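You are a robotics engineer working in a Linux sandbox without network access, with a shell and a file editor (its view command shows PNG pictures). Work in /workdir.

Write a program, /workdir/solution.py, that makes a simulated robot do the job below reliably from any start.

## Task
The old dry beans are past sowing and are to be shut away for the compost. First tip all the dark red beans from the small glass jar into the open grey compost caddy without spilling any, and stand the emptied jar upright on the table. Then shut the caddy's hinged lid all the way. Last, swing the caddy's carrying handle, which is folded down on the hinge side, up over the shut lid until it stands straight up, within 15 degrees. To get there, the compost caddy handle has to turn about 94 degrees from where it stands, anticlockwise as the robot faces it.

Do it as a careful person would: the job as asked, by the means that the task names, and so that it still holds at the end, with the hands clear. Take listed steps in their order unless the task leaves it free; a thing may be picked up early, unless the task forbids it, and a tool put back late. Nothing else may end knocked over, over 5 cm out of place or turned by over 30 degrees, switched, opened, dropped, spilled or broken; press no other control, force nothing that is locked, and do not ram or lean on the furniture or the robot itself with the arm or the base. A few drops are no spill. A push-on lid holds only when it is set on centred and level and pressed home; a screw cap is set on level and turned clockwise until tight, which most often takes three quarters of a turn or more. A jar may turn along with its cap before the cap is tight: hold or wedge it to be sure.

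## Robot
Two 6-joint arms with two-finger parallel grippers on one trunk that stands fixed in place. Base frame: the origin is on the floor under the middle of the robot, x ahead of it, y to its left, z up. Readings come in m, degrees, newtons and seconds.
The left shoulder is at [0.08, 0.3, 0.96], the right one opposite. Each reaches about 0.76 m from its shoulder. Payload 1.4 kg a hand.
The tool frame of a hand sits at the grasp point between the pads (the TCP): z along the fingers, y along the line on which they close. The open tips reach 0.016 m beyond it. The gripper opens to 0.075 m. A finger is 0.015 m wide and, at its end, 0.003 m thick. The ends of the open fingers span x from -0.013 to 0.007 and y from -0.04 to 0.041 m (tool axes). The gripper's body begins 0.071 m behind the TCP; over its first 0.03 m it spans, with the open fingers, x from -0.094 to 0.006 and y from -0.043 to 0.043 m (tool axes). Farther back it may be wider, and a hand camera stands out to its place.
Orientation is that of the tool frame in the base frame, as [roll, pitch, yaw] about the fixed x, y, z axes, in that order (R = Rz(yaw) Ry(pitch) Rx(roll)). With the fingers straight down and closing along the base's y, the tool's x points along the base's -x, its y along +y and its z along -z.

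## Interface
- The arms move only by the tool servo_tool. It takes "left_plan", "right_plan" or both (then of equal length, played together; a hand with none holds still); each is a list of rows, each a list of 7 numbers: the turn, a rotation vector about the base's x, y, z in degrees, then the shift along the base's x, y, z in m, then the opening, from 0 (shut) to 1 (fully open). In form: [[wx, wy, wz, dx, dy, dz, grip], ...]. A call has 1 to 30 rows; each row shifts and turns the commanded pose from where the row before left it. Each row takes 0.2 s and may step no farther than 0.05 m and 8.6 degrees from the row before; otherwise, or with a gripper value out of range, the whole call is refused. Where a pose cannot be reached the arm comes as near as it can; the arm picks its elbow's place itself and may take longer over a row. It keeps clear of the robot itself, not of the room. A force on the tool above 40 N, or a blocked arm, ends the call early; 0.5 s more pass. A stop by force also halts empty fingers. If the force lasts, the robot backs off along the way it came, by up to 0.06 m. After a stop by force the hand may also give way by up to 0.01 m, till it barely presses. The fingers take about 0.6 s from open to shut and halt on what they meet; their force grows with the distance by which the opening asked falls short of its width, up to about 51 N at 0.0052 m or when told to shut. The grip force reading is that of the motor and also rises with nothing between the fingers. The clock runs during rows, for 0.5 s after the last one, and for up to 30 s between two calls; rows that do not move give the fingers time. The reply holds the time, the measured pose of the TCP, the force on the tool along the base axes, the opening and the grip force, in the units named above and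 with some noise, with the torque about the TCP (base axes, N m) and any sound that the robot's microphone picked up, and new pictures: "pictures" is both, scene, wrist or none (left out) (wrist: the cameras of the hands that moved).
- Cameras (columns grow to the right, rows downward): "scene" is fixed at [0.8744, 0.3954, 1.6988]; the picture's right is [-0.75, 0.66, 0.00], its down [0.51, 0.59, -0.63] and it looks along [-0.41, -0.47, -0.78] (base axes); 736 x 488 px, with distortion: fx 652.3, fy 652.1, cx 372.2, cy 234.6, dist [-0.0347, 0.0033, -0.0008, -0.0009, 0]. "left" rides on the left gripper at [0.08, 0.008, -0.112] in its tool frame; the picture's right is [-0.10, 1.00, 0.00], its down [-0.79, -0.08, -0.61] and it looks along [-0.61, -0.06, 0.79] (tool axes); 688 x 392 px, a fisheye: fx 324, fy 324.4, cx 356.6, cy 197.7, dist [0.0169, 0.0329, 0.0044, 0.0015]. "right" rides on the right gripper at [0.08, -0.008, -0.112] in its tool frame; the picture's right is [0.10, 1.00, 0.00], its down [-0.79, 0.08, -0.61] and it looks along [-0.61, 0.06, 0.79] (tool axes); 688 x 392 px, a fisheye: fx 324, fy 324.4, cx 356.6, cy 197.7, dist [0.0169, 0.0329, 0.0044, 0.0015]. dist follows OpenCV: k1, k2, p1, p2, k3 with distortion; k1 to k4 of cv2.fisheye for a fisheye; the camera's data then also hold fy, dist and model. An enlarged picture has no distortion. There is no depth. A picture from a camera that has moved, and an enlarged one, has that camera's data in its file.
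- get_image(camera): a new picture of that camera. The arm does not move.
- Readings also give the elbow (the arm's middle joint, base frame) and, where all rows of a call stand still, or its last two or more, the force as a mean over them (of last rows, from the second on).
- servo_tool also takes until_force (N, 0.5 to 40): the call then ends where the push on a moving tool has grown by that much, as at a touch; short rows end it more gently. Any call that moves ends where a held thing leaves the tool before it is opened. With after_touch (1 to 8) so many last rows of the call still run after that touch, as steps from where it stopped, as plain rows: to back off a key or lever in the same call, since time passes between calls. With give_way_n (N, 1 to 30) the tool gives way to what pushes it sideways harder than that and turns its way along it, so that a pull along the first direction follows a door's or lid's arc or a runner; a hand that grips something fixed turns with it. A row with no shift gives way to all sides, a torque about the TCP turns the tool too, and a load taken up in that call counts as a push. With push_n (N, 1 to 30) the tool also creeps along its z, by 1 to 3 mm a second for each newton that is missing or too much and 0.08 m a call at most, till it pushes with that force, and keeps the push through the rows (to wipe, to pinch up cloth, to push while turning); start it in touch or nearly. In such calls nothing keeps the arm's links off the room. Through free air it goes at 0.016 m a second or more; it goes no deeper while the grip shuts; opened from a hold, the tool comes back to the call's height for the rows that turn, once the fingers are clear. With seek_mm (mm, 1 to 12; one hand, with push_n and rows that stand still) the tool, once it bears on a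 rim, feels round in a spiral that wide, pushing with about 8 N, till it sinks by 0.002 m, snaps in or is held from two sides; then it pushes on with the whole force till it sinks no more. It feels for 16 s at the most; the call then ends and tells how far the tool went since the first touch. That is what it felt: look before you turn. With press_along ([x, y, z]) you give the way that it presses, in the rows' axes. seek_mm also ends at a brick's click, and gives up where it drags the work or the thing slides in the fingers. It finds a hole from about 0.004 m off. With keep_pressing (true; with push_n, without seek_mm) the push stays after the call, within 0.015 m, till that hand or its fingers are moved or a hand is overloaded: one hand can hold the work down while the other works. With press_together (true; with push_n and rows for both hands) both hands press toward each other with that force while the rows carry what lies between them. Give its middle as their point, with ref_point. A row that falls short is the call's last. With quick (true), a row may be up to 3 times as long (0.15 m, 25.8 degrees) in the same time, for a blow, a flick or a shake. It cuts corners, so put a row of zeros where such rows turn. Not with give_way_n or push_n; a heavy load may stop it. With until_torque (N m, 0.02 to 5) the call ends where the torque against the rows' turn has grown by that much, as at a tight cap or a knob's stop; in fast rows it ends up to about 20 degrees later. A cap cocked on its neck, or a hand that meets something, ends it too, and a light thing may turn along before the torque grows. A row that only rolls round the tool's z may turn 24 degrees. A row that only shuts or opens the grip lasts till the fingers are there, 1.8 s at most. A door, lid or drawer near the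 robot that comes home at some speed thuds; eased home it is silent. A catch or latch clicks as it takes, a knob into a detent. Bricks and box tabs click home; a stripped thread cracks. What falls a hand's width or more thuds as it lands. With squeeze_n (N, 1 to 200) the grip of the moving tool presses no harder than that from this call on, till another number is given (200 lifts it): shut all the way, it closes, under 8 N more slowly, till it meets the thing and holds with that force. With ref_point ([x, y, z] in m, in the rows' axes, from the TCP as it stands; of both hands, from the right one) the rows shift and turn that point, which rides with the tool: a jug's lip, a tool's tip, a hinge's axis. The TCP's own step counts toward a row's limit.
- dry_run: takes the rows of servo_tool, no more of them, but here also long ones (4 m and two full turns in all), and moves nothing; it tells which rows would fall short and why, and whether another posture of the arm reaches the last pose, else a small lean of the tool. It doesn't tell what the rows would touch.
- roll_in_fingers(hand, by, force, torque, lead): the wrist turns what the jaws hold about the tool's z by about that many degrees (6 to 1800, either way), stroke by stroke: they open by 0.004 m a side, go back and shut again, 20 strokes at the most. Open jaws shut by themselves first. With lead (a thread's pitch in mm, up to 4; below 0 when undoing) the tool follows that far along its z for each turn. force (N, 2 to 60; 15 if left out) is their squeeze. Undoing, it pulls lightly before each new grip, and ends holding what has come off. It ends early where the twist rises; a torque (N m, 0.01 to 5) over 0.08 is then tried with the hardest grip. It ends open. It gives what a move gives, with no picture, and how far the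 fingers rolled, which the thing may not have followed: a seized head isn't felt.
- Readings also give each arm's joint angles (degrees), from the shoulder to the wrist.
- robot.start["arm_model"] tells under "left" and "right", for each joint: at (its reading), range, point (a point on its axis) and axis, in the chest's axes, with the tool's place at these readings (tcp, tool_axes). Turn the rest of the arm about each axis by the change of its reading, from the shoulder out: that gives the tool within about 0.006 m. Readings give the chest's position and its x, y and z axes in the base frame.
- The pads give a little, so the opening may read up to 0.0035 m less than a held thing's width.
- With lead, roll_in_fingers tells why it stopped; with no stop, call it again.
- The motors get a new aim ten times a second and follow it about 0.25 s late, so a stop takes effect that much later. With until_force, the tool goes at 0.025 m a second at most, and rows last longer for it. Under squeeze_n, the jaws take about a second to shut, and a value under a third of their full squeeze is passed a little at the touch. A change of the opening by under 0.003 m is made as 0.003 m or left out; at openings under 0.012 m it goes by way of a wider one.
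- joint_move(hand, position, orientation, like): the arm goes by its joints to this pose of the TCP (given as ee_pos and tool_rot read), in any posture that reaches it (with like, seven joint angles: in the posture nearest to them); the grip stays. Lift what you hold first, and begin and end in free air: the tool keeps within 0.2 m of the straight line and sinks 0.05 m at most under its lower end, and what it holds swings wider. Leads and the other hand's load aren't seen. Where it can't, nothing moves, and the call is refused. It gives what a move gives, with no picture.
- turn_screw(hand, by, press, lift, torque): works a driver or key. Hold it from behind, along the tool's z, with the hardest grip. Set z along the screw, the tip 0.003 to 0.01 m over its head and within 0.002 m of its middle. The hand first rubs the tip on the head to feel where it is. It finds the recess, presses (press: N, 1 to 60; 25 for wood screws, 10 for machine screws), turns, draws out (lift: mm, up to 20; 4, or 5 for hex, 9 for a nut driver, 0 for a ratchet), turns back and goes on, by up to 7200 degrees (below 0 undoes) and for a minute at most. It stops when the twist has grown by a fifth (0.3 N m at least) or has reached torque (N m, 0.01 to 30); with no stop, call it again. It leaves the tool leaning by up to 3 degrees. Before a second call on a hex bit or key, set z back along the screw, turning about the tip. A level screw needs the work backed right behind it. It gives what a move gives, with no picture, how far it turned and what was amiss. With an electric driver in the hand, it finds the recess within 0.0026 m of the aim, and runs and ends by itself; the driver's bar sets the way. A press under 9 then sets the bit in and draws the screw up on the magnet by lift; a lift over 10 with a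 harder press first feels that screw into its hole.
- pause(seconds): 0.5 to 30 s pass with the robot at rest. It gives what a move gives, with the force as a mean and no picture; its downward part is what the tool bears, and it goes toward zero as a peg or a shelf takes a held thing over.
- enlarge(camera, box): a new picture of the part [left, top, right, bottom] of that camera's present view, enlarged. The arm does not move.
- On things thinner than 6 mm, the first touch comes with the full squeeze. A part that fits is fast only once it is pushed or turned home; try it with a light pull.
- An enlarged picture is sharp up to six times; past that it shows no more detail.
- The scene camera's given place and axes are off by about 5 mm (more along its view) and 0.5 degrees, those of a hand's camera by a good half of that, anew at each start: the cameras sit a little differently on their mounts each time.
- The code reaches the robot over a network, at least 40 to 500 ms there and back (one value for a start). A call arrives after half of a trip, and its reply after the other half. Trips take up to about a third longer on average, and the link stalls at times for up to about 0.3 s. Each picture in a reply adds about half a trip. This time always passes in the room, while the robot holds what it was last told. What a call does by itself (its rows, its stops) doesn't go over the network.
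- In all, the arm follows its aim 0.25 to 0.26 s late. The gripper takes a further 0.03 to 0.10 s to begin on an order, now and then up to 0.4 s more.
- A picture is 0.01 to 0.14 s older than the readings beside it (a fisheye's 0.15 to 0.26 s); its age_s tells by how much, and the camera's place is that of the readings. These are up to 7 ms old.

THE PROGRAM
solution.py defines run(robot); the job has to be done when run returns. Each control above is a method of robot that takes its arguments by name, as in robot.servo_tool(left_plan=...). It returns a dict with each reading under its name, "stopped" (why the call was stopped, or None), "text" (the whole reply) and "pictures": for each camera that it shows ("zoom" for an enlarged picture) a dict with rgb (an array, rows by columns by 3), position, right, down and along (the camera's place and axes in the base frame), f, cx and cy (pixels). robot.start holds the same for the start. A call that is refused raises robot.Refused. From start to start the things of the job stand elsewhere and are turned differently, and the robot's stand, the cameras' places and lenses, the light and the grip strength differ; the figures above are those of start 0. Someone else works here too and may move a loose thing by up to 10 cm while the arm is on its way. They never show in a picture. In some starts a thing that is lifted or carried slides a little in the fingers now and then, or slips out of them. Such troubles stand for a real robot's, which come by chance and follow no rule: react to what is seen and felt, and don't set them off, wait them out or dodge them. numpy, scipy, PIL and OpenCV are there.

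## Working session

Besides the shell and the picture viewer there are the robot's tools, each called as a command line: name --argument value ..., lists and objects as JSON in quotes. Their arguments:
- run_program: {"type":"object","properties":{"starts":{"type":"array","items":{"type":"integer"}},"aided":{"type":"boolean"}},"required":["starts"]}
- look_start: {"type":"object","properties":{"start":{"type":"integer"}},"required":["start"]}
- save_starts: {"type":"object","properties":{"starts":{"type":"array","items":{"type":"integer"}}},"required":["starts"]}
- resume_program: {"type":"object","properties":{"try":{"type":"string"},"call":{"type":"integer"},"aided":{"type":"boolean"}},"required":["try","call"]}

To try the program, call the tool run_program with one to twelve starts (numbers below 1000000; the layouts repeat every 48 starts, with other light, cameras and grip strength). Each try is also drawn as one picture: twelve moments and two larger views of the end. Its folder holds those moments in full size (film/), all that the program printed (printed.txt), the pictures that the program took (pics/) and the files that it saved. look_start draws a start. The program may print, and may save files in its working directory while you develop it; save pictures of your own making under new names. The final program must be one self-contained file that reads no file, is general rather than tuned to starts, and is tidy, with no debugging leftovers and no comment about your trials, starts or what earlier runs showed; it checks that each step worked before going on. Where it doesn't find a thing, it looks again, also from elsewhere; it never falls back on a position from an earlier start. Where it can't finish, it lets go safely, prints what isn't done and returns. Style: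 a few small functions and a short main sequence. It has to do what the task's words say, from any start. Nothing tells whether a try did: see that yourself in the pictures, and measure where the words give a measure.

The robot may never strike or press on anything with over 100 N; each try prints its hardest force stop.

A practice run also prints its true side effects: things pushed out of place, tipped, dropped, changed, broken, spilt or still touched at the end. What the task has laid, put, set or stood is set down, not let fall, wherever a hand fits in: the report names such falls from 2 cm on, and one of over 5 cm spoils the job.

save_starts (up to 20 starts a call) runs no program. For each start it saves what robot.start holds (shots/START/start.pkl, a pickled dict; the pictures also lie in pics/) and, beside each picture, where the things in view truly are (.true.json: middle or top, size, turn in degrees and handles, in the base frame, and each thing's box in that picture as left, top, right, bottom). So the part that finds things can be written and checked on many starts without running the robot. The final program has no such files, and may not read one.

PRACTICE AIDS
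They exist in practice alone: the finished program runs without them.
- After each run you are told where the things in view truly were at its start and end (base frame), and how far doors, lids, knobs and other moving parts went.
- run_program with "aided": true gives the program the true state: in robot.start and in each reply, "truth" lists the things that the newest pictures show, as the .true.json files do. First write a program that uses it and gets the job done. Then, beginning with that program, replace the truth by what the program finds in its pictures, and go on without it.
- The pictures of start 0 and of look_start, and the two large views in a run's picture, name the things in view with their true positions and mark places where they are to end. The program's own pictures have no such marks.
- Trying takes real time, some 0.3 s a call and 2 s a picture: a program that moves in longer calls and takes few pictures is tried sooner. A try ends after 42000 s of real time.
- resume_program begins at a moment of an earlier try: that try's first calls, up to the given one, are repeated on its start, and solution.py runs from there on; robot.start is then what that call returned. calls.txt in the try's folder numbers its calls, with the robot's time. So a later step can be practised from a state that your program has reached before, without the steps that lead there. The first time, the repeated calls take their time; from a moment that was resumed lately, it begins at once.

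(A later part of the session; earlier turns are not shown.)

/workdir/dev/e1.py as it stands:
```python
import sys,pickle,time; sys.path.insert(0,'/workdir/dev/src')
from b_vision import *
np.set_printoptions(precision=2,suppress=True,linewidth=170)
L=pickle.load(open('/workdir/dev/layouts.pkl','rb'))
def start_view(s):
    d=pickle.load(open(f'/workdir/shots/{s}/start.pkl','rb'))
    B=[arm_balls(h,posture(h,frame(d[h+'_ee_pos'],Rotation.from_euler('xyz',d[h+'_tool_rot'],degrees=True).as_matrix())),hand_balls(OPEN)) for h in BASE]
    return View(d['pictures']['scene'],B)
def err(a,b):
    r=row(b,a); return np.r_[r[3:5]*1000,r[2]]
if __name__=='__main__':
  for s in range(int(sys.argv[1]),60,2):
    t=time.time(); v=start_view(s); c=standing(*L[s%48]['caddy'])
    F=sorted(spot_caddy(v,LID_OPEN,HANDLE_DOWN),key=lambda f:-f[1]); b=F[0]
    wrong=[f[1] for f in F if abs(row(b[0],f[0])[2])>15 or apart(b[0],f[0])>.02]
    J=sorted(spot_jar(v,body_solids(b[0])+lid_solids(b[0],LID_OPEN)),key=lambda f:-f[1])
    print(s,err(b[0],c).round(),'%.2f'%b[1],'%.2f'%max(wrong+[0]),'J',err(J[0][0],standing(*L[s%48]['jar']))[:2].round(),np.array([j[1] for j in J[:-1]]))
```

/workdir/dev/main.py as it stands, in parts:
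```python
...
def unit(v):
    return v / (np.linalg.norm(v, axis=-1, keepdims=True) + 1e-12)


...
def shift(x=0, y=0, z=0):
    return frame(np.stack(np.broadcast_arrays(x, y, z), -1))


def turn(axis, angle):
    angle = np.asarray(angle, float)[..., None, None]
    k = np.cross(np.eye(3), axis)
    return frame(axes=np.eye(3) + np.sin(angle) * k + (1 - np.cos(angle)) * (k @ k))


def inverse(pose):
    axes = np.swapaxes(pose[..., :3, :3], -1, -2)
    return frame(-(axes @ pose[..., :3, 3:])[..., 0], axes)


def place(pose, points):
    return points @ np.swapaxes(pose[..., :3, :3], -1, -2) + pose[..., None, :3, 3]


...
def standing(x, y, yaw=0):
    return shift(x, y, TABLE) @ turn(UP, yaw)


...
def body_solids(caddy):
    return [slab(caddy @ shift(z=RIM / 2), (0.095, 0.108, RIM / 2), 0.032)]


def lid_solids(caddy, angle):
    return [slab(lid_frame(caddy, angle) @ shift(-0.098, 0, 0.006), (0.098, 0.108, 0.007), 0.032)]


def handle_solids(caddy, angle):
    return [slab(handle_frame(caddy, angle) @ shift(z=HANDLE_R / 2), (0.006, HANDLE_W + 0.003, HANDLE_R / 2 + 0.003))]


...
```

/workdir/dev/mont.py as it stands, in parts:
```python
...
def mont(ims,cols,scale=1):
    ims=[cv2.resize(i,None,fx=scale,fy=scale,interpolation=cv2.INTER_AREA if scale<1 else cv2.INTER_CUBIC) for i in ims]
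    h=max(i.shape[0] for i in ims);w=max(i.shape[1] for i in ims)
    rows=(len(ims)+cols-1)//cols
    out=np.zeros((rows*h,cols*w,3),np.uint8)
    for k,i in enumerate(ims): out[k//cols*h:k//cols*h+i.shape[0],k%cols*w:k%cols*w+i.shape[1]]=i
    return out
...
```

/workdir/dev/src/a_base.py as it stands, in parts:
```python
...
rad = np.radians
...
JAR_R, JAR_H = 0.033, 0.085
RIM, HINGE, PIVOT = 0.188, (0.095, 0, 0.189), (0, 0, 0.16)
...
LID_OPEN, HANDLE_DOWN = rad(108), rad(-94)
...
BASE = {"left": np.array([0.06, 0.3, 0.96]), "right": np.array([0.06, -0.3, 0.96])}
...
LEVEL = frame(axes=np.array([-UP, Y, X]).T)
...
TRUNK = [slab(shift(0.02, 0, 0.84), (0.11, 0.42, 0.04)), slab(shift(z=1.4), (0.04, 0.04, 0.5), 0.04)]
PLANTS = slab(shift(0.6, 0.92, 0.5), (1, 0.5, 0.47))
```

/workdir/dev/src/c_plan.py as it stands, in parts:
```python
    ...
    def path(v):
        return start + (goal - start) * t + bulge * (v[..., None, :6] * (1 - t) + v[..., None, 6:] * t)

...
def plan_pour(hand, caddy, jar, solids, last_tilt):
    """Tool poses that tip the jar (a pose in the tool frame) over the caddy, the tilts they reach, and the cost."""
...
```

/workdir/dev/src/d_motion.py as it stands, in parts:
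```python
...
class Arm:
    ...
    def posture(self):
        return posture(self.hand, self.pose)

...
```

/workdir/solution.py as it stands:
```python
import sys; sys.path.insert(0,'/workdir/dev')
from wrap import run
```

View /workdir/runs/017_start35/film.png

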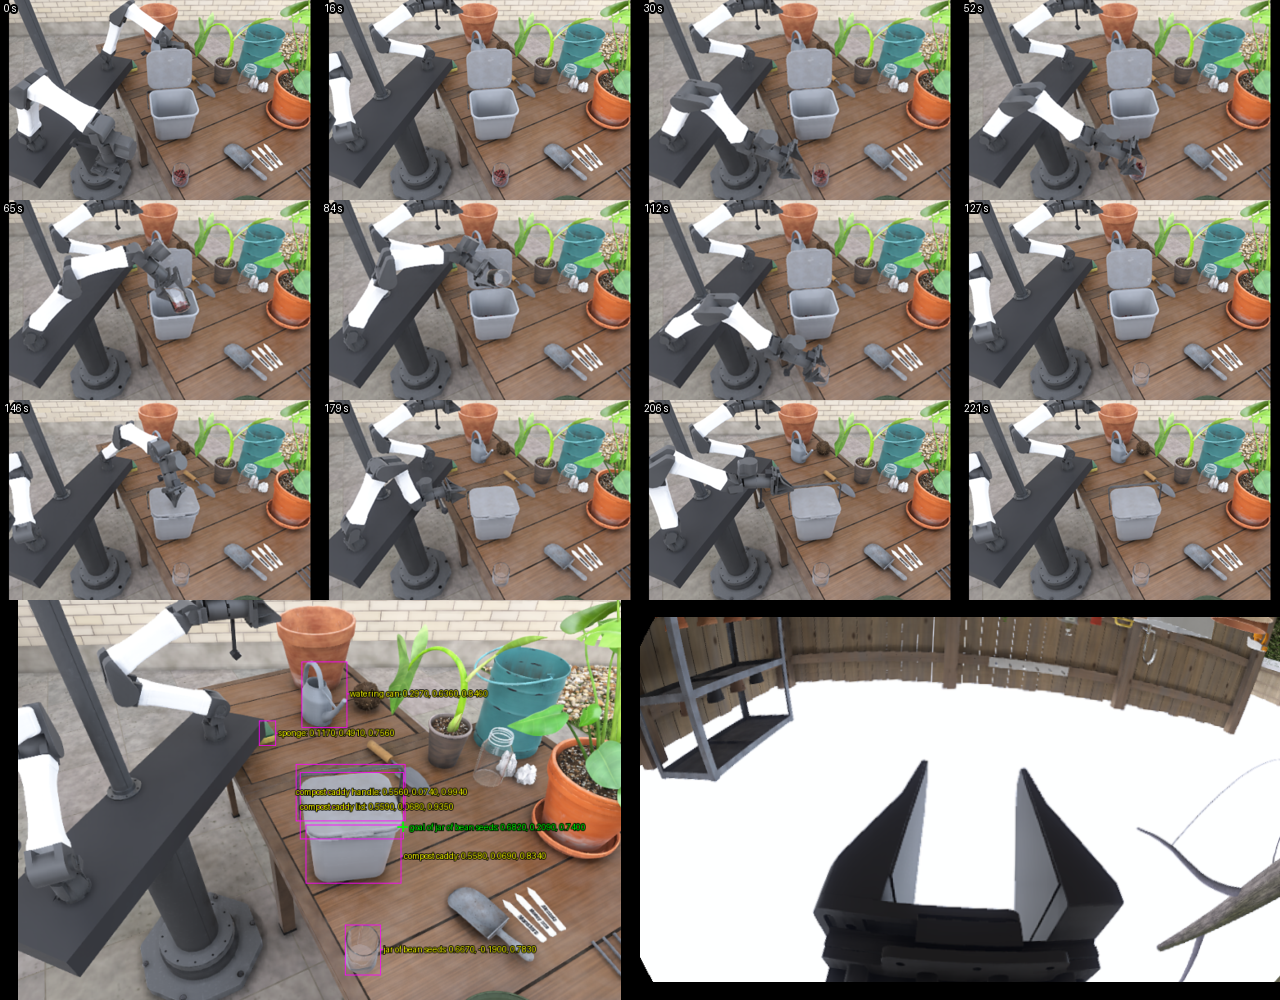

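```bash
cd /workdir; cp dev/main.py solution.py
```

```text
(no output)
```

run_program --starts '[0]'

```text
start 0: the program ran to its end; ended at 243 s after 92 calls; force stops 0; side effects: spilled 1 ml, and the words allow no drop; picture: runs/018_start0/film.png
truly, at the start (base frame, m): jar of bean seeds middle [0.759, -0.207, 0.783], turned -17.0 degrees; compost caddy middle [0.521, 0.096, 0.834], turned -178.0 degrees; patio table top [0.647, 0.173, 0.74], turned -45.0 degrees; compost caddy lid middle [0.525, -0.035, 1.019], turned to 108.0 degrees (shut 0.0, open 108.0); compost caddy handle middle [0.524, 0.002, 0.893], turned to -94.0 degrees (shut -94.0, open 94.0); garden trowel middle [0.577, 0.428, 0.755], turned -37.0 degrees; watering can middle [0.262, 0.601, 0.846], turned 135.0 degrees; sponge middle [0.081, 0.456, 0.756]; leaf stalk middle [0.579, 0.61, 1.02], turned to -0.0 degrees (shut 0.0, open 60.0); elephant ear plant middle [0.707, 0.523, 0.898], turned -45.0 degrees; grey clay pot middle [0.707, 0.524, 0.812], turned -45.0 degrees
truly, at the end (base frame, m): jar of bean seeds middle [0.765, -0.212, 0.783], turned -37.0 degrees; compost caddy middle [0.512, 0.083, 0.834], turned -170.0 degrees; patio table top [0.647, 0.173, 0.74], turned -45.0 degrees; compost caddy lid middle [0.511, 0.084, 0.935], turned to -0.0 degrees (shut 0.0, open 108.0); compost caddy handle middle [0.511, 0.085, 0.994], turned to 0.7 degrees (shut -94.0, open 94.0); watering can middle [0.262, 0.601, 0.846], turned 135.0 degrees; sponge middle [0.081, 0.456, 0.756]
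truly, parts that move: compost caddy lid turns from 0 (shut) to 108 (open) degrees: 108 at the start, -0 to 108 on the way, -0 at the end; compost caddy handle turns from -94 (shut) to 94 (open) degrees: -94 at the start, -94 to 0.7 on the way, 0.7 at the end; leaf stalk turns from 0 (shut) to 60 (open) degrees: -0 at the start, -0 to -0 on the way, -0 at the end; leaf stalk turns from 0 (shut) to 60 (open) degrees: -0 at the start, -0 to -0 on the way, -0 at the end; leaf stalk turns from 0 (shut) to 60 (open) degrees: 0 at the start, 0 to 0 on the way, 0 at the end; leaf stalk turns from 0 (shut) to 60 (open) degrees: -0 at the start, -0 to -0 on the way, -0 at the end
shut_lid: the caddy has moved
```

View /workdir/runs/018_start0/film.png

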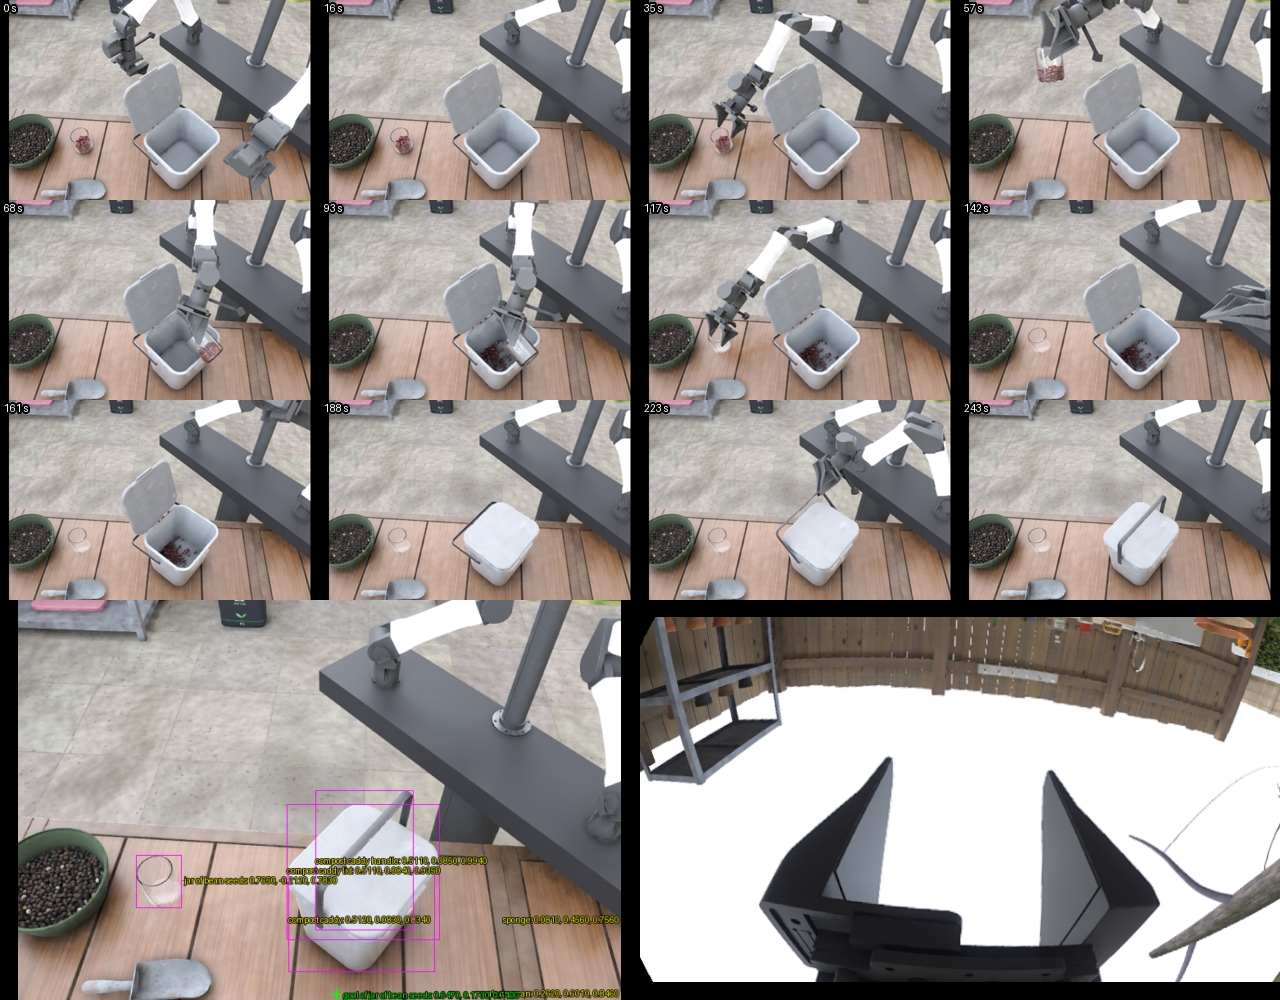

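```bash
cd /workdir; ls runs/018_start0/pics | grep png | tr '\n' ' '; cut -c1-150 runs/018_start0/calls.txt | head -100; cat dev/mont.py
```

```text
000_left.png 000_right.png 000_scene.png 007_scene.png 011_scene.png 012_right.png 017_right.png 021_right.png 023_right.png 027_right.png 037_scene.png 053_right.png 070_scene.png 075_scene.png 076_scene.png 081_scene.png 092_scene.png 093_zoom.png 100_left.png 103_left.png 111_scene.png 112_zoom.png 117_scene.png 118_zoom.png 1 8.3 s servo_tool
2 9.3 s joint_move
3 15.0 s servo_tool
4 16.1 s joint_move
5 16.5 s get_image
6 18.8 s servo_tool
7 24.8 s servo_tool
8 25.1 s get_image
9 26.0 s get_image
10 29.0 s servo_tool
11 30.2 s servo_tool
12 31.5 s servo_tool
13 31.9 s get_image
14 34.2 s servo_tool
15 35.5 s servo_tool
16 35.9 s get_image
17 38.0 s servo_tool
18 38.4 s get_image
19 39.9 s servo_tool
20 41.6 s servo_tool
21 42.0 s get_image
22 45.1 s servo_tool
23 47.0 s servo_tool
24 48.2 s servo_tool
25 49.5 s servo_tool
26 57.0 s servo_tool
27 62.6 s servo_tool
28 62.9 s get_image
29 66.9 s servo_tool
30 68.2 s servo_tool
31 69.5 s servo_tool
32 74.7 s servo_tool
33 79.8 s servo_tool
34 84.9 s servo_tool
35 86.3 s servo_tool
36 88.8 s servo_tool
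37 93.1 s servo_tool
38 97.1 s servo_tool
39 97.4 s get_image
40 103.9 s servo_tool
41 109.6 s servo_tool
42 111.5 s servo_tool
43 112.7 s servo_tool
44 117.0 s servo_tool
45 118.2 s servo_tool
46 120.5 s servo_tool
47 123.3 s servo_tool
48 125.6 s servo_tool
49 132.1 s servo_tool
50 133.2 s joint_move
51 133.5 s get_image
52 137.4 s servo_tool
53 142.4 s servo_tool
54 146.6 s servo_tool
55 147.0 s get_image
56 149.7 s get_image
57 155.0 s servo_tool
58 160.5 s servo_tool
59 165.6 s servo_tool
60 165.9 s get_image
61 170.3 s servo_tool
62 174.2 s servo_tool
63 175.7 s servo_tool
64 177.1 s servo_tool
65 178.6 s servo_tool
66 182.0 s servo_tool
67 188.3 s servo_tool
68 189.3 s joint_move
69 189.7 s get_image
70 190.4 s enlarge
71 195.6 s servo_tool
72 200.3 s servo_tool
73 204.5 s servo_tool
74 205.8 s servo_tool
75 207.1 s servo_tool
76 207.4 s get_image
77 209.2 s servo_tool
78 210.5 s servo_tool
79 210.8 s get_image
80 213.0 s servo_tool
81 216.5 s servo_tool
82 222.6 s servo_tool
83 228.6 s servo_tool
84 229.9 s servo_tool
85 230.3 s get_image
86 231.0 s enlarge
87 233.3 s servo_tool
88 235.6 s servo_tool
89 241.0 s servo_tool
90 242.1 s joint_move
91 242.4 s get_image
92 243.1 s enlarge
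import pickle,numpy as np,sys,cv2
def mont(ims,cols,scale=1):
    ims=[cv2.resize(i,None,fx=scale,fy=scale,interpolation=cv2.INTER_AREA if scale<1 else cv2.INTER_CUBIC) for i in ims]
    h=max(i.shape[0] for i in ims);w=max(i.shape[1] for i in ims)
    rows=(len(ims)+cols-1)//cols
    out=np.zeros((rows*h,cols*w,3),np.uint8)
    for k,i in enumerate(ims): out[k//cols*h:k//cols*h+i.shape[0],k%cols*w:k%cols*w+i.shape[1]]=i
    return out
if __name__=='__main__':
    cam=sys.argv[1];ss=list(map(int,sys.argv[3:]))
    ims=[]
    for s in ss:
        im=pickle.load(open(f'shots/{s}/start.pkl','rb'))['pictures'][cam]['rgb'][:,:,::-1].copy()
        cv2.putText(im,str(s),(10,40),0,1.3,(0,0,255),3)
        ims.append(im)
    cv2.imwrite(sys.argv[2],mont(ims,4,0.62))
```

```bash
cd /workdir; ls runs/018_start0/film; cat > dev/m.py <<'E'
import sys,cv2
from mont import mont
# usage: m.py out cols scale x0,y0,x1,y1|- files...
out,cols,sc,box=sys.argv[1:5]
ims=[cv2.imread(f) for f in sys.argv[5:]]
if box!='-':
    x0,y0,x1,y1=map(int,box.split(',')); ims=[i[y0:y1,x0:x1] for i in ims]
cv2.imwrite(out,mont(ims,int(cols),float(sc)))
E
cd dev; P=../runs/018_start0/pics; python m.py v.png 2 2 250,130,570,470 $P/037_scene.png $P/070_scene.png $P/075_scene.png $P/076_scene.png
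```

```text
00_0s.png
01_16s.png
02_35s.png
03_57s.png
04_68s.png
05_93s.png
06_117s.png
07_142s.png
08_161s.png
09_188s.png
10_223s.png
11_243s.png
```

View /workdir/dev/v.png

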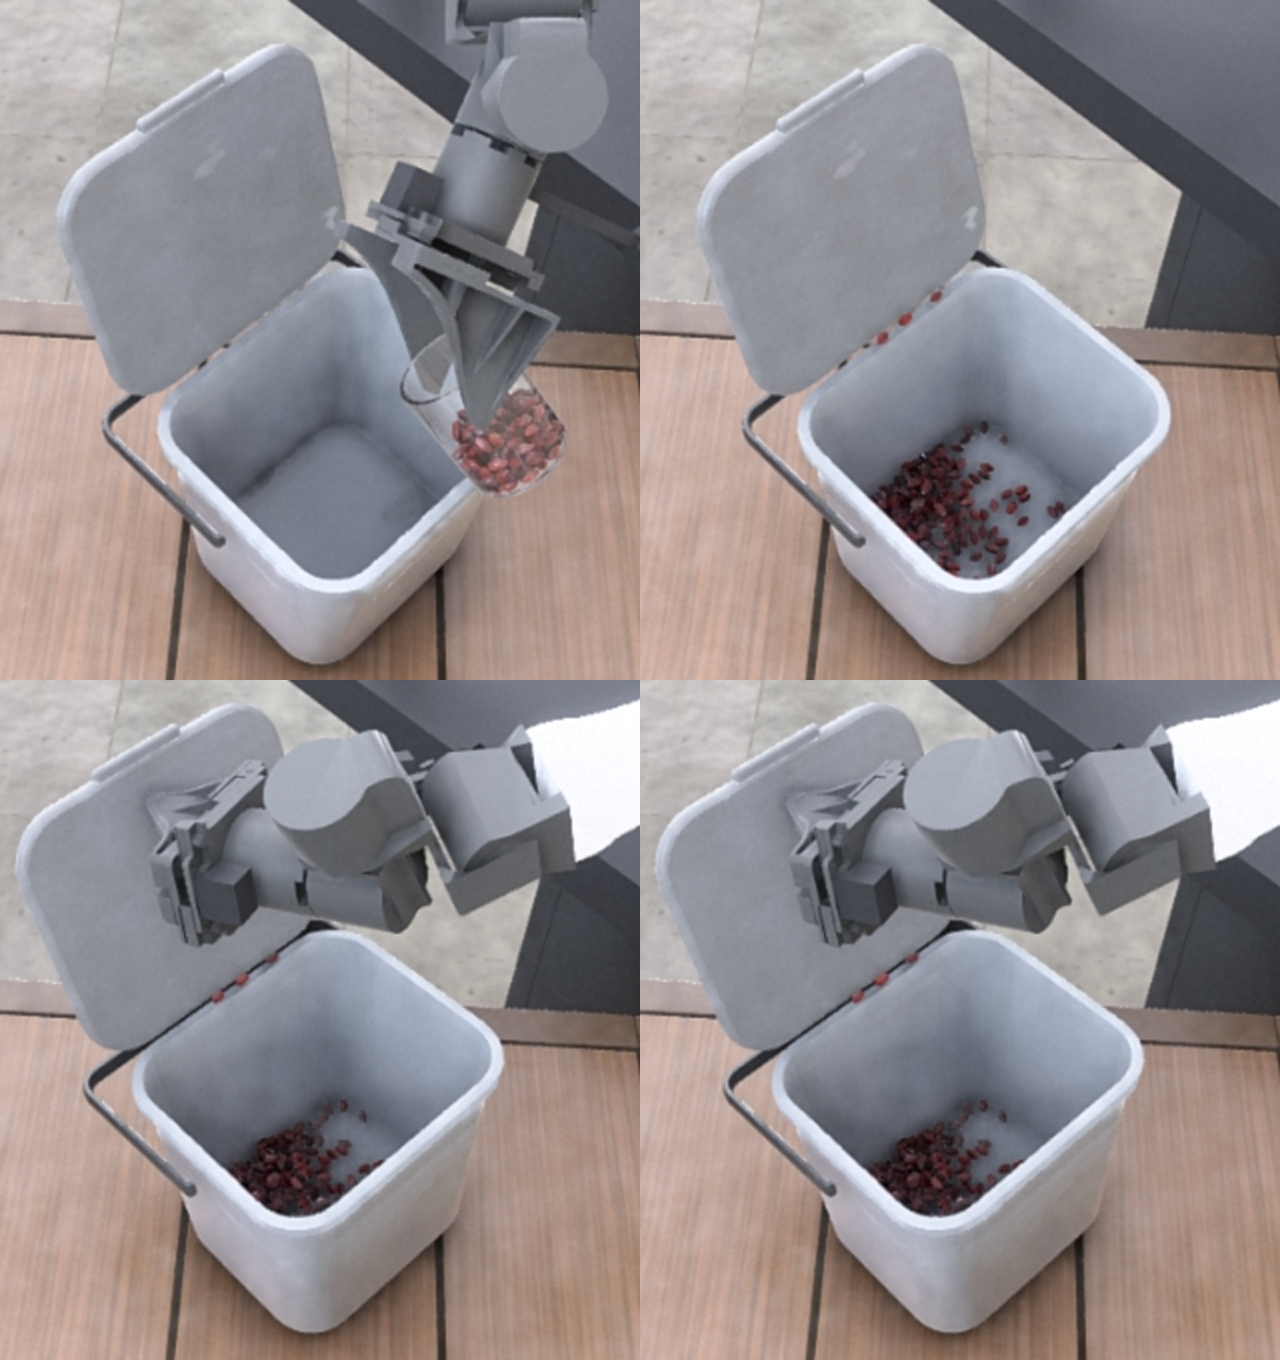

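```bash
cd /workdir/dev; cat e3.py; cat e2.py; python - <<'E'
import pickle
L=pickle.load(open('layouts.pkl','rb')); print(type(L),len(L)); print(L[0])
E
sed -n 1,40p v4.py
```

```text
import sys,pickle,time; sys.path.insert(0,'/workdir/dev/src')
from c_plan import *
np.set_printoptions(precision=3,suppress=True,linewidth=170)
L=pickle.load(open('/workdir/dev/layouts.pkl','rb'))
deg=np.degrees
for s in range(int(sys.argv[1]),48,2):
    t=time.time(); c=standing(*L[s]['caddy']); j=standing(*L[s]['jar']); R=TRUNK+[PLANTS]
    W=R+body_solids(c)+lid_solids(c,LID_OPEN)+handle_solids(c,HANDLE_DOWN)
    h,k=plan_grasp('right',j,W); yaw=np.arctan2(h[1,2],h[0,2]); h0=turn(UP,-yaw)@h
    o='%2d G%4.1f p%2.0f h%2.0f d%3.0f'%(s,k,deg(-np.arcsin(h[2,2])),h0[2,3]*1e3,h0[0,3]*1e3)
    jar=inverse(shift(0,0,.063)@turn(Y,rad(24))@LEVEL); P,k=plan_pour('right',c,jar,W,rad(122)); q=posture('right',P); u=(P@jar)[:,2,:3]
    o+=' | P%4.1f s%4.0f%4.0f%4.0f g%3.0f'%(k,*deg(np.arctan2(-u[:,1],-u[:,0]))[[0,7,14]],gaps('right',q,hand_balls(.066,jar),W).min()*1e3)
    W=R+[TABLE_TOP]+body_solids(c)+jar_solids(j)
    o+=' | L %4.1f %4.1f'%tuple(plan_lid(h,c,W+handle_solids(c,HANDLE_DOWN))[1] for h in BASE)
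    S={h:plan_swing(h,c,HANDLE_DOWN,W+lid_solids(c,0)) for h in BASE}; b=min(S,key=lambda h:S[h][1]); P=S[b][0]
    o+=' | H %5.1f %5.1f y%4.0f g%3.0f'%(S['left'][1],S['right'][1],P[0,1,3]*1e3,gaps(b,posture(b,c@P),hand_balls(.012),W+lid_solids(c,0)).min()*1e3)
    print(o,'%.0fs'%(time.time()-t),flush=True)
from e1 import *
from mont import mont
from lib import thing
def draw(v,pose,dashes,k=1.5,edges=False):
    im=v.picture['rgb'][:,:,::-1].copy()
    if edges: im[v.edges.min(2)==0]=(0,160,0)
    im=cv2.resize(im,None,fx=k,fy=k,interpolation=cv2.INTER_CUBIC)
    for u,w in zip(*v.project(place(pose,dashes[:,0]))): cv2.circle(im,(int((u+.5)*k),int((w+.5)*k)),1,(0,0,255),-1)
    return im
if __name__=='__main__':
  ims=[]
  for s in [14,15,33,43]:
    o=pickle.load(open(f'../runs/008_start{s}/out.pkl','rb')); v=View(o['zoom']); c=standing(*L[s]['caddy'])
    f,sc=fit_caddy(v,c,LID_OPEN,.02); print(s,err(f,c),sc)
    ims.append(draw(v,f,caddy_dashes(v,f,LID_OPEN,.004),1.3,True)[:,170:800])
  v=start_view(54); c=standing(*L[6]['caddy']); f,sc=fit_caddy(v,c,LID_OPEN,.02); print(sc)
  ims.append(draw(v,f,caddy_dashes(v,f,LID_OPEN,.004),1.3,True)[:,170:800]); ims.append(cv2.resize(np.dstack([v.grey,v.grey,np.maximum(v.grey,v.red)])*255,None,fx=1.3,fy=1.3).astype(np.uint8)[:,170:800])
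  cv2.imwrite('v.png',mont(ims,3))
<class 'dict'> 48
{'jar': array([ 0.759, -0.207]), 'caddy': array([ 0.521     ,  0.096     , -1.53588974]), 'q': {'left': array([-0.00349066,  0.46600291,  1.62839219,  1.04719755,  0.00698132,
        0.00698132]), 'right': array([ 0.00523599,  0.46774824,  1.62839219,  1.04196156,  0.00698132,
       -0.00349066])}, 'things': {'jar of bean seeds': {'name': 'jar of bean seeds', 'centre': [0.759, -0.207, 0.783], 'size': [0.068, 0.066, 0.085], 'yaw': -17.0, 'tilt': 0, 'foot_top_z': [0.74, 0.825], 'box': [156, 290, 209, 351]}, 'compost caddy': {'name': 'compost caddy', 'centre': [0.521, 0.096, 0.834], 'size': [0.216, 0.19, 0.188], 'yaw': -178.0, 'tilt': 0, 'foot_top_z': [0.74, 0.928], 'box': [327, 256, 512, 449]}, 'patio table': {'name': 'patio table', 'top': [0.647, 0.173, 0.74], 'size': [2.08, 0.69], 'yaw': -45.0}, 'compost caddy lid': {'name': 'compost caddy lid', 'centre': [0.525, -0.035, 1.019], 'handles': [[0.526, -0.064, 1.115]], 'moves': 'turns', 'axis': [1.0, 0.03, 0.0], 'pivot': [0.524, 0.001, 0.929], 'now': 108.0, 'shut_open': [0.0, 108.0], 'box': [278, 146, 425, 316]}, 'compost caddy handle': {'name': 'compost caddy handle', 'centre': [0.524, 0.002, 0.893], 'handles': [[0.525, -0.031, 0.891]], 'moves': 'turns', 'axis': [-1.0, -0.03, 0.0], 'pivot': [0.521, 0.096, 0.9], 'now': -94.0, 'shut_open': [-94.0, 94.0], 'box': [300, 245, 438, 393]}, 'garden trowel': {'name': 'garden trowel', 'centre': [0.577, 0.428, 0.755], 'size': [0.29, 0.07, 0.03], 'yaw': -37.0, 'tilt': 0, 'foot_top_z': [0.74, 0.77]}, 'watering can': {'name': 'watering can', 'centre': [0.262, 0.601, 0.846], 'size': [0.321, 0.104, 0.211], 'yaw': 135.0, 'tilt': 0, 'foot_top_z': [0.74, 0.951], 'handles': [[0.212, 0.651, 0.942]]}, 'sponge': {'name': 'sponge', 'centre': [0.081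, 0.456, 0.756], 'corners': [[0.134, 0.446, 0.743], [0.071, 0.509, 0.743], [0.028, 0.467, 0.743], [0.092, 0.403, 0.769]], 'top_z': 0.772, 'box': [737, 379, 761, 411]}, 'leaf stalk': {'name': 'leaf stalk', 'centre': [0.579, 0.61, 1.02], 'moves': 'turns', 'axis': [0.71, 0.71, 0.0], 'pivot': [0.719, 0.512, 1.026], 'now': -0.0, 'shut_open': [0.0, 60.0]}, 'elephant ear plant': {'name': 'elephant ear plant', 'centre': [0.707, 0.523, 0.898], 'size': [0.116, 0.114, 0.302], 'yaw': -45.0, 'tilt': 0, 'foot_top_z': [0.747, 1.049]}, 'grey clay pot': {'name': 'grey clay pot', 'centre': [0.707, 0.524, 0.812], 'size': [0.131, 0.131, 0.144], 'yaw': -45.0, 'tilt': 0, 'foot_top_z': [0.74, 0.884]}}}
import pickle,numpy as np,cv2
from mont import mont
L=pickle.load(open('layouts.pkl','rb'))
S=230
def px(p): p=np.atleast_2d(p); return np.c_[140-(p[:,1]+.1)*S*.9,235-p[:,0]*S*.9].astype(np.int32)
def rect(c,size,yaw):
    R=np.array([[np.cos(yaw),-np.sin(yaw)],[np.sin(yaw),np.cos(yaw)]])
    return px(np.array(c[:2])+np.array([[1,1],[1,-1],[-1,-1],[-1,1]])*np.array(size[:2])/2@R.T)
ims=[]
for s,l in L.items():
    im=np.full((240,280,3),255,np.uint8)
    T=l['things'] if isinstance(l['things'],dict) else {t['name']:t for t in l['things']}
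    t=T.get('patio table')
    if t: cv2.fillPoly(im,[rect(t['top'],t['size'],np.radians(t['yaw']))],(200,225,245))
    for n,t in T.items():
        if 'size' in t and 'centre' in t and n not in('compost caddy','jar of bean seeds'): cv2.polylines(im,[rect(t['centre'],t['size'],np.radians(t['yaw']))],True,(0,130,0),1)
    c=l['caddy']; cv2.fillPoly(im,[rect(c,(.19,.216),c[2])],(150,150,150))
    cv2.fillPoly(im,[rect(c[:2]+.125*np.array([np.cos(c[2]),np.sin(c[2])]),(.06,.216),c[2])],(255,0,0))
    cv2.circle(im,tuple(px(l['jar'])[0]),7,(0,0,200),-1)
    for y in(.3,-.3):
        cv2.circle(im,tuple(px([.06,y])[0]),4,(0,0,0),-1); cv2.circle(im,tuple(px([.06,y])[0]),int(.55*S*.9),(0,0,0),1)
    cv2.putText(im,str(s),(5,22),0,.7,(0,0,0),2); cv2.rectangle(im,(0,0),(279,239),(0,0,0),1)
    ims.append(im)
cv2.imwrite('v.png',mont(ims,8,.88))
r=[np.hypot(l['jar'][0]-.06,l['jar'][1]+.3) for l in L.values()]
print(np.sort(r).round(2))
```

```bash
cd /workdir/dev; python v4.py >/dev/null; cat > e5.py <<'E'
import sys,pickle,time; sys.path.insert(0,'/workdir/dev/src')
from c_plan import *
np.set_printoptions(precision=0,suppress=True,linewidth=170)
L=pickle.load(open('/workdir/dev/layouts.pkl','rb'))
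deg=np.degrees
def report(s,hand='right'):
    t=time.time(); c=standing(*L[s]['caddy']); R=TRUNK+[PLANTS]
    W=R+body_solids(c)+lid_solids(c,LID_OPEN)+handle_solids(c,HANDLE_DOWN)
    jar=inverse(shift(0,0,.063)@turn(Y,rad(24))@LEVEL); P,k=plan_pour(hand,c,jar,W,rad(122)); q=posture(hand,P); J=P@jar; u=J[:,2,:3]
    down=unit(-u*[1,1,0]); lip=(J@shift(*(JAR_R*down[:,:2].T),JAR_H))[:,:3,3]; lip=place(inverse(c),lip)-[0,0,RIM]
    hd=deg(np.arctan2(J[:,1,2],J[:,0,2])-L[s]['caddy'][2]); hd=(hd+180)%360-180
    return '%2d %s %5.1f side%4.0f%4.0f lip %s %s head%5.0f pitch%3.0f r%.2f'%(s,hand[0],k,*deg(np.arctan2(-u[:,1],-u[:,0]))[[7,14]],lip[7]*1e3,lip[14]*1e3,hd[14],deg(np.arcsin(-P[14,2,2])),np.linalg.norm((c[:3,3]-BASE[hand])[:2]))
if __name__=='__main__':
  for s in range(int(sys.argv[1]),48,2): print(report(s),'|',report(s,'left')[3:24],flush=True)
E
export OMP_NUM_THREADS=1 OPENBLAS_NUM_THREADS=1; python e5.py 0 > a.txt & python e5.py 1 > b.txt; wait; sort -n a.txt b.txt
```

```text
 0 r   2.0 side -67 -82 lip [-45.  -4.  57.] [-33.  10. 105.] head  -22 pitch -6 r0.61 | l   0.4 side  49  45 
 1 r   2.7 side -69 -83 lip [-32.  -6.  52.] [-21.   9. 110.] head  -45 pitch -7 r0.70 | l   0.6 side  67  48 
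 2 r   1.7 side -76 -80 lip [-14.  36.  62.] [ -6.  36. 113.] head  -77 pitch -5 r0.67 | l   0.1 side -28 -21 
 3 r   6.1 side -77 -79 lip [-46. -32.  57.] [-41. -20. 102.] head  -12 pitch -4 r0.69 | l   1.3 side -43 -28 
 4 r   2.1 side -68 -82 lip [-43.  -0.  62.] [-39. -17. 105.] head  -11 pitch -6 r0.60 | l   0.5 side  56  46 
 5 r   0.6 side  46  40 lip [-30.  -6.  61.] [-27.   1. 119.] head   21 pitch 22 r0.63 | l   0.2 side -18 -16 
 6 r   1.7 side  80  80 lip [-15. -38.  65.] [-13. -28. 109.] head   60 pitch -5 r0.60 | l   0.1 side -17 -18 
 7 r   1.5 side -78 -80 lip [-14.  40.  65.] [ -9.  28. 113.] head  -69 pitch -5 r0.60 | l   0.2 side -31 -22 
 8 r   2.0 side -69 -82 lip [-45.  -9.  59.] [-36.  -8. 105.] head  -18 pitch -6 r0.60 | l   0.6 side -40 -44 
 9 r   1.2 side  44  23 lip [-44. -13. 100.] [-43.  20. 159.] head   -1 pitch 30 r0.59 | l   0.1 side -30 -22 
10 r   0.6 side -48 -43 lip [-31.   1.  62.] [-27.   9. 118.] head  -22 pitch 21 r0.62 | l   0.1 side -30 -22 
11 r   2.9 side -67 -83 lip [-35. -11.  54.] [-23.  10. 106.] head  -41 pitch -7 r0.71 | l   0.4 side  49  41 
12 r   0.7 side -43 -36 lip [-39.  -4.  72.] [-30.  -5. 127.] head  -17 pitch 24 r0.54 | l   0.1 side  24  26 
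13 r   7.5 side -78 -80 lip [-47. -33.  55.] [-40. -21. 104.] head  -12 pitch -5 r0.69 | l   1.0 side -43 -18 
14 r   1.8 side -74 -81 lip [-14.  31.  61.] [ -6.  40. 111.] head  -77 pitch -5 r0.69 | l   0.2 side -38 -22 
15 r   0.3 side  64  52 lip [  1. -44.  82.] [  0. -43.  94.] head   95 pitch 15 r0.66 | l   0.3 side -33 -35 
16 r   0.7 side  33  42 lip [-40.   8.  77.] [-32.   8. 129.] head   13 pitch 21 r0.54 | l   0.2 side -23 -21 
17 r   0.6 side  44  41 lip [-29.  -7.  63.] [-27.  -1. 117.] head   21 pitch 22 r0.52 | l   0.3 side -22 -20 
18 r   0.1 side  37  27 lip [  0. -35.  76.] [  0. -35.  82.] head   90 pitch 28 r0.59 | l   0.6 side -65 -50 
19 r   7.5 side -63 -54 lip [ 13. -52. 144.] [ 16. -12. 142.] head  112 pitch 14 r0.67 | l   0.9 side  32  21 
20 r   0.8 side  57  50 lip [-27.  -5.  57.] [-23.  -6. 104.] head   30 pitch 16 r0.65 | l   1.5 side  41  26 
21 r   0.5 side  59  47 lip [ 12. -40.  60.] [ 15. -29.  87.] head  131 pitch 18 r0.57 | l   0.1 side -23 -22 
22 r   0.6 side -49 -48 lip [-29.   0.  61.] [-26.   8. 111.] head  -22 pitch 18 r0.62 | l   0.1 side  13  13 
23 r   0.8 side  41  39 lip [-40.  16.  81.] [-35.  12. 140.] head   11 pitch 23 r0.56 | l   0.2 side -27 -21 
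24 r   0.1 side  31  24 lip [  1. -37.  66.] [ -0. -36.  77.] head   87 pitch 29 r0.58 | l   0.7 side  35  33 
25 r   0.1 side  30  21 lip [  1. -33.  64.] [ -1. -27.  75.] head   84 pitch 31 r0.58 | l   0.9 side  34  36 
26 r   2.5 side  69  83 lip [-32.   0.  57.] [-28.  -7. 106.] head   33 pitch -7 r0.68 | l   0.2 side -45 -34 
27 r   3.2 side  69  81 lip [-45.  12.  57.] [-26.  -2. 105.] head   37 pitch -6 r0.71 | l   0.2 side -42 -32 
28 r   0.3 side  38  33 lip [  9. -38.  59.] [ 13. -27.  78.] head  126 pitch 26 r0.51 | l   0.1 side -36 -35 
29 r   0.2 side  55  42 lip [  1. -36.  77.] [ -0. -35.  90.] head   92 pitch 21 r0.65 | l   0.5 side -56 -45 
30 r   5.6 side  64  52 lip [ 14.  58. 146.] [ 15.  13. 160.] head  -97 pitch 15 r0.66 | l   1.5 side -28 -23 
31 r   0.5 side  53  41 lip [ 11. -39.  58.] [ 16. -28.  82.] head  136 pitch 22 r0.52 | l   0.1 side -18 -19 
32 r   2.1 side  71  82 lip [-21. -11.  58.] [-13. -24. 111.] head   60 pitch -6 r0.70 | l   0.3 side -30 -22 
33 r   1.4 side -38 -28 lip [-45. -24. 104.] [-41. -20. 161.] head    7 pitch 28 r0.60 | l   0.2 side -36 -26 
34 r   1.0 side -32 -17 lip [-43.   3.  94.] [-40. -11. 154.] head   -5 pitch 32 r0.52 | l   0.1 side -22 -21 
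35 r   0.7 side  41  38 lip [-29.  -1.  67.] [-29.   4. 121.] head   19 pitch 23 r0.61 | l   0.4 side -20 -18 
36 r   0.7 side -73 -54 lip [12. 38. 66.] [15. 32. 93.] head -129 pitch 14 r0.64 | l   1.2 side  29  21 
37 r   1.5 side  41  19 lip [-45. -11.  99.] [-34.  17. 159.] head  -20 pitch 31 r0.55 | l   3.3 side  61  52 
38 r   0.4 side -53 -48 lip [12. 29. 61.] [13. 33. 88.] head -124 pitch 18 r0.56 | l   1.8 side  47  20 
39 r   2.2 side  74  85 lip [ -2. -51.  74.] [ 10. -40. 113.] head  114 pitch -9 r0.71 | l   0.7 side  53  39 
40 r   0.7 side  30  36 lip [-31.   2.  67.] [-29.   2. 121.] head   20 pitch 24 r0.36 | l   3.6 side  75  81 
41 r   0.2 side  37  25 lip [ -4. -30.  60.] [ -7. -24.  79.] head   67 pitch 29 r0.58 | l   1.0 side  34  19 
42 r   0.3 side  22  20 lip [ 6. 26. 63.] [ 7. 25. 69.] head -113 pitch 31 r0.54 | l   0.5 side  57  46 
43 r   2.5 side  65  83 lip [-45.  15.  62.] [-32.  -1. 104.] head   26 pitch -7 r0.68 | l   2.2 side  60  54 
44 r   2.2 side  68  82 lip [-45.  -1.  60.] [-27. -21. 105.] head   35 pitch -6 r0.65 | l   0.3 side -49 -38 
45 r   2.2 side  69  82 lip [-45.  11.  62.] [-38.  11. 105.] head   14 pitch -6 r0.64 | l   0.4 side  48  33 
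46 r   1.3 side  29  25 lip [-45.  24. 101.] [-41.  21. 160.] head   -6 pitch 29 r0.57 | l   0.2 side -41 -33 
47 r   3.5 side -74 -82 lip [-47. -29.  59.] [-39. -17. 105.] head  -15 pitch -6 r0.65 | l   0.8 side -19 -33 
```

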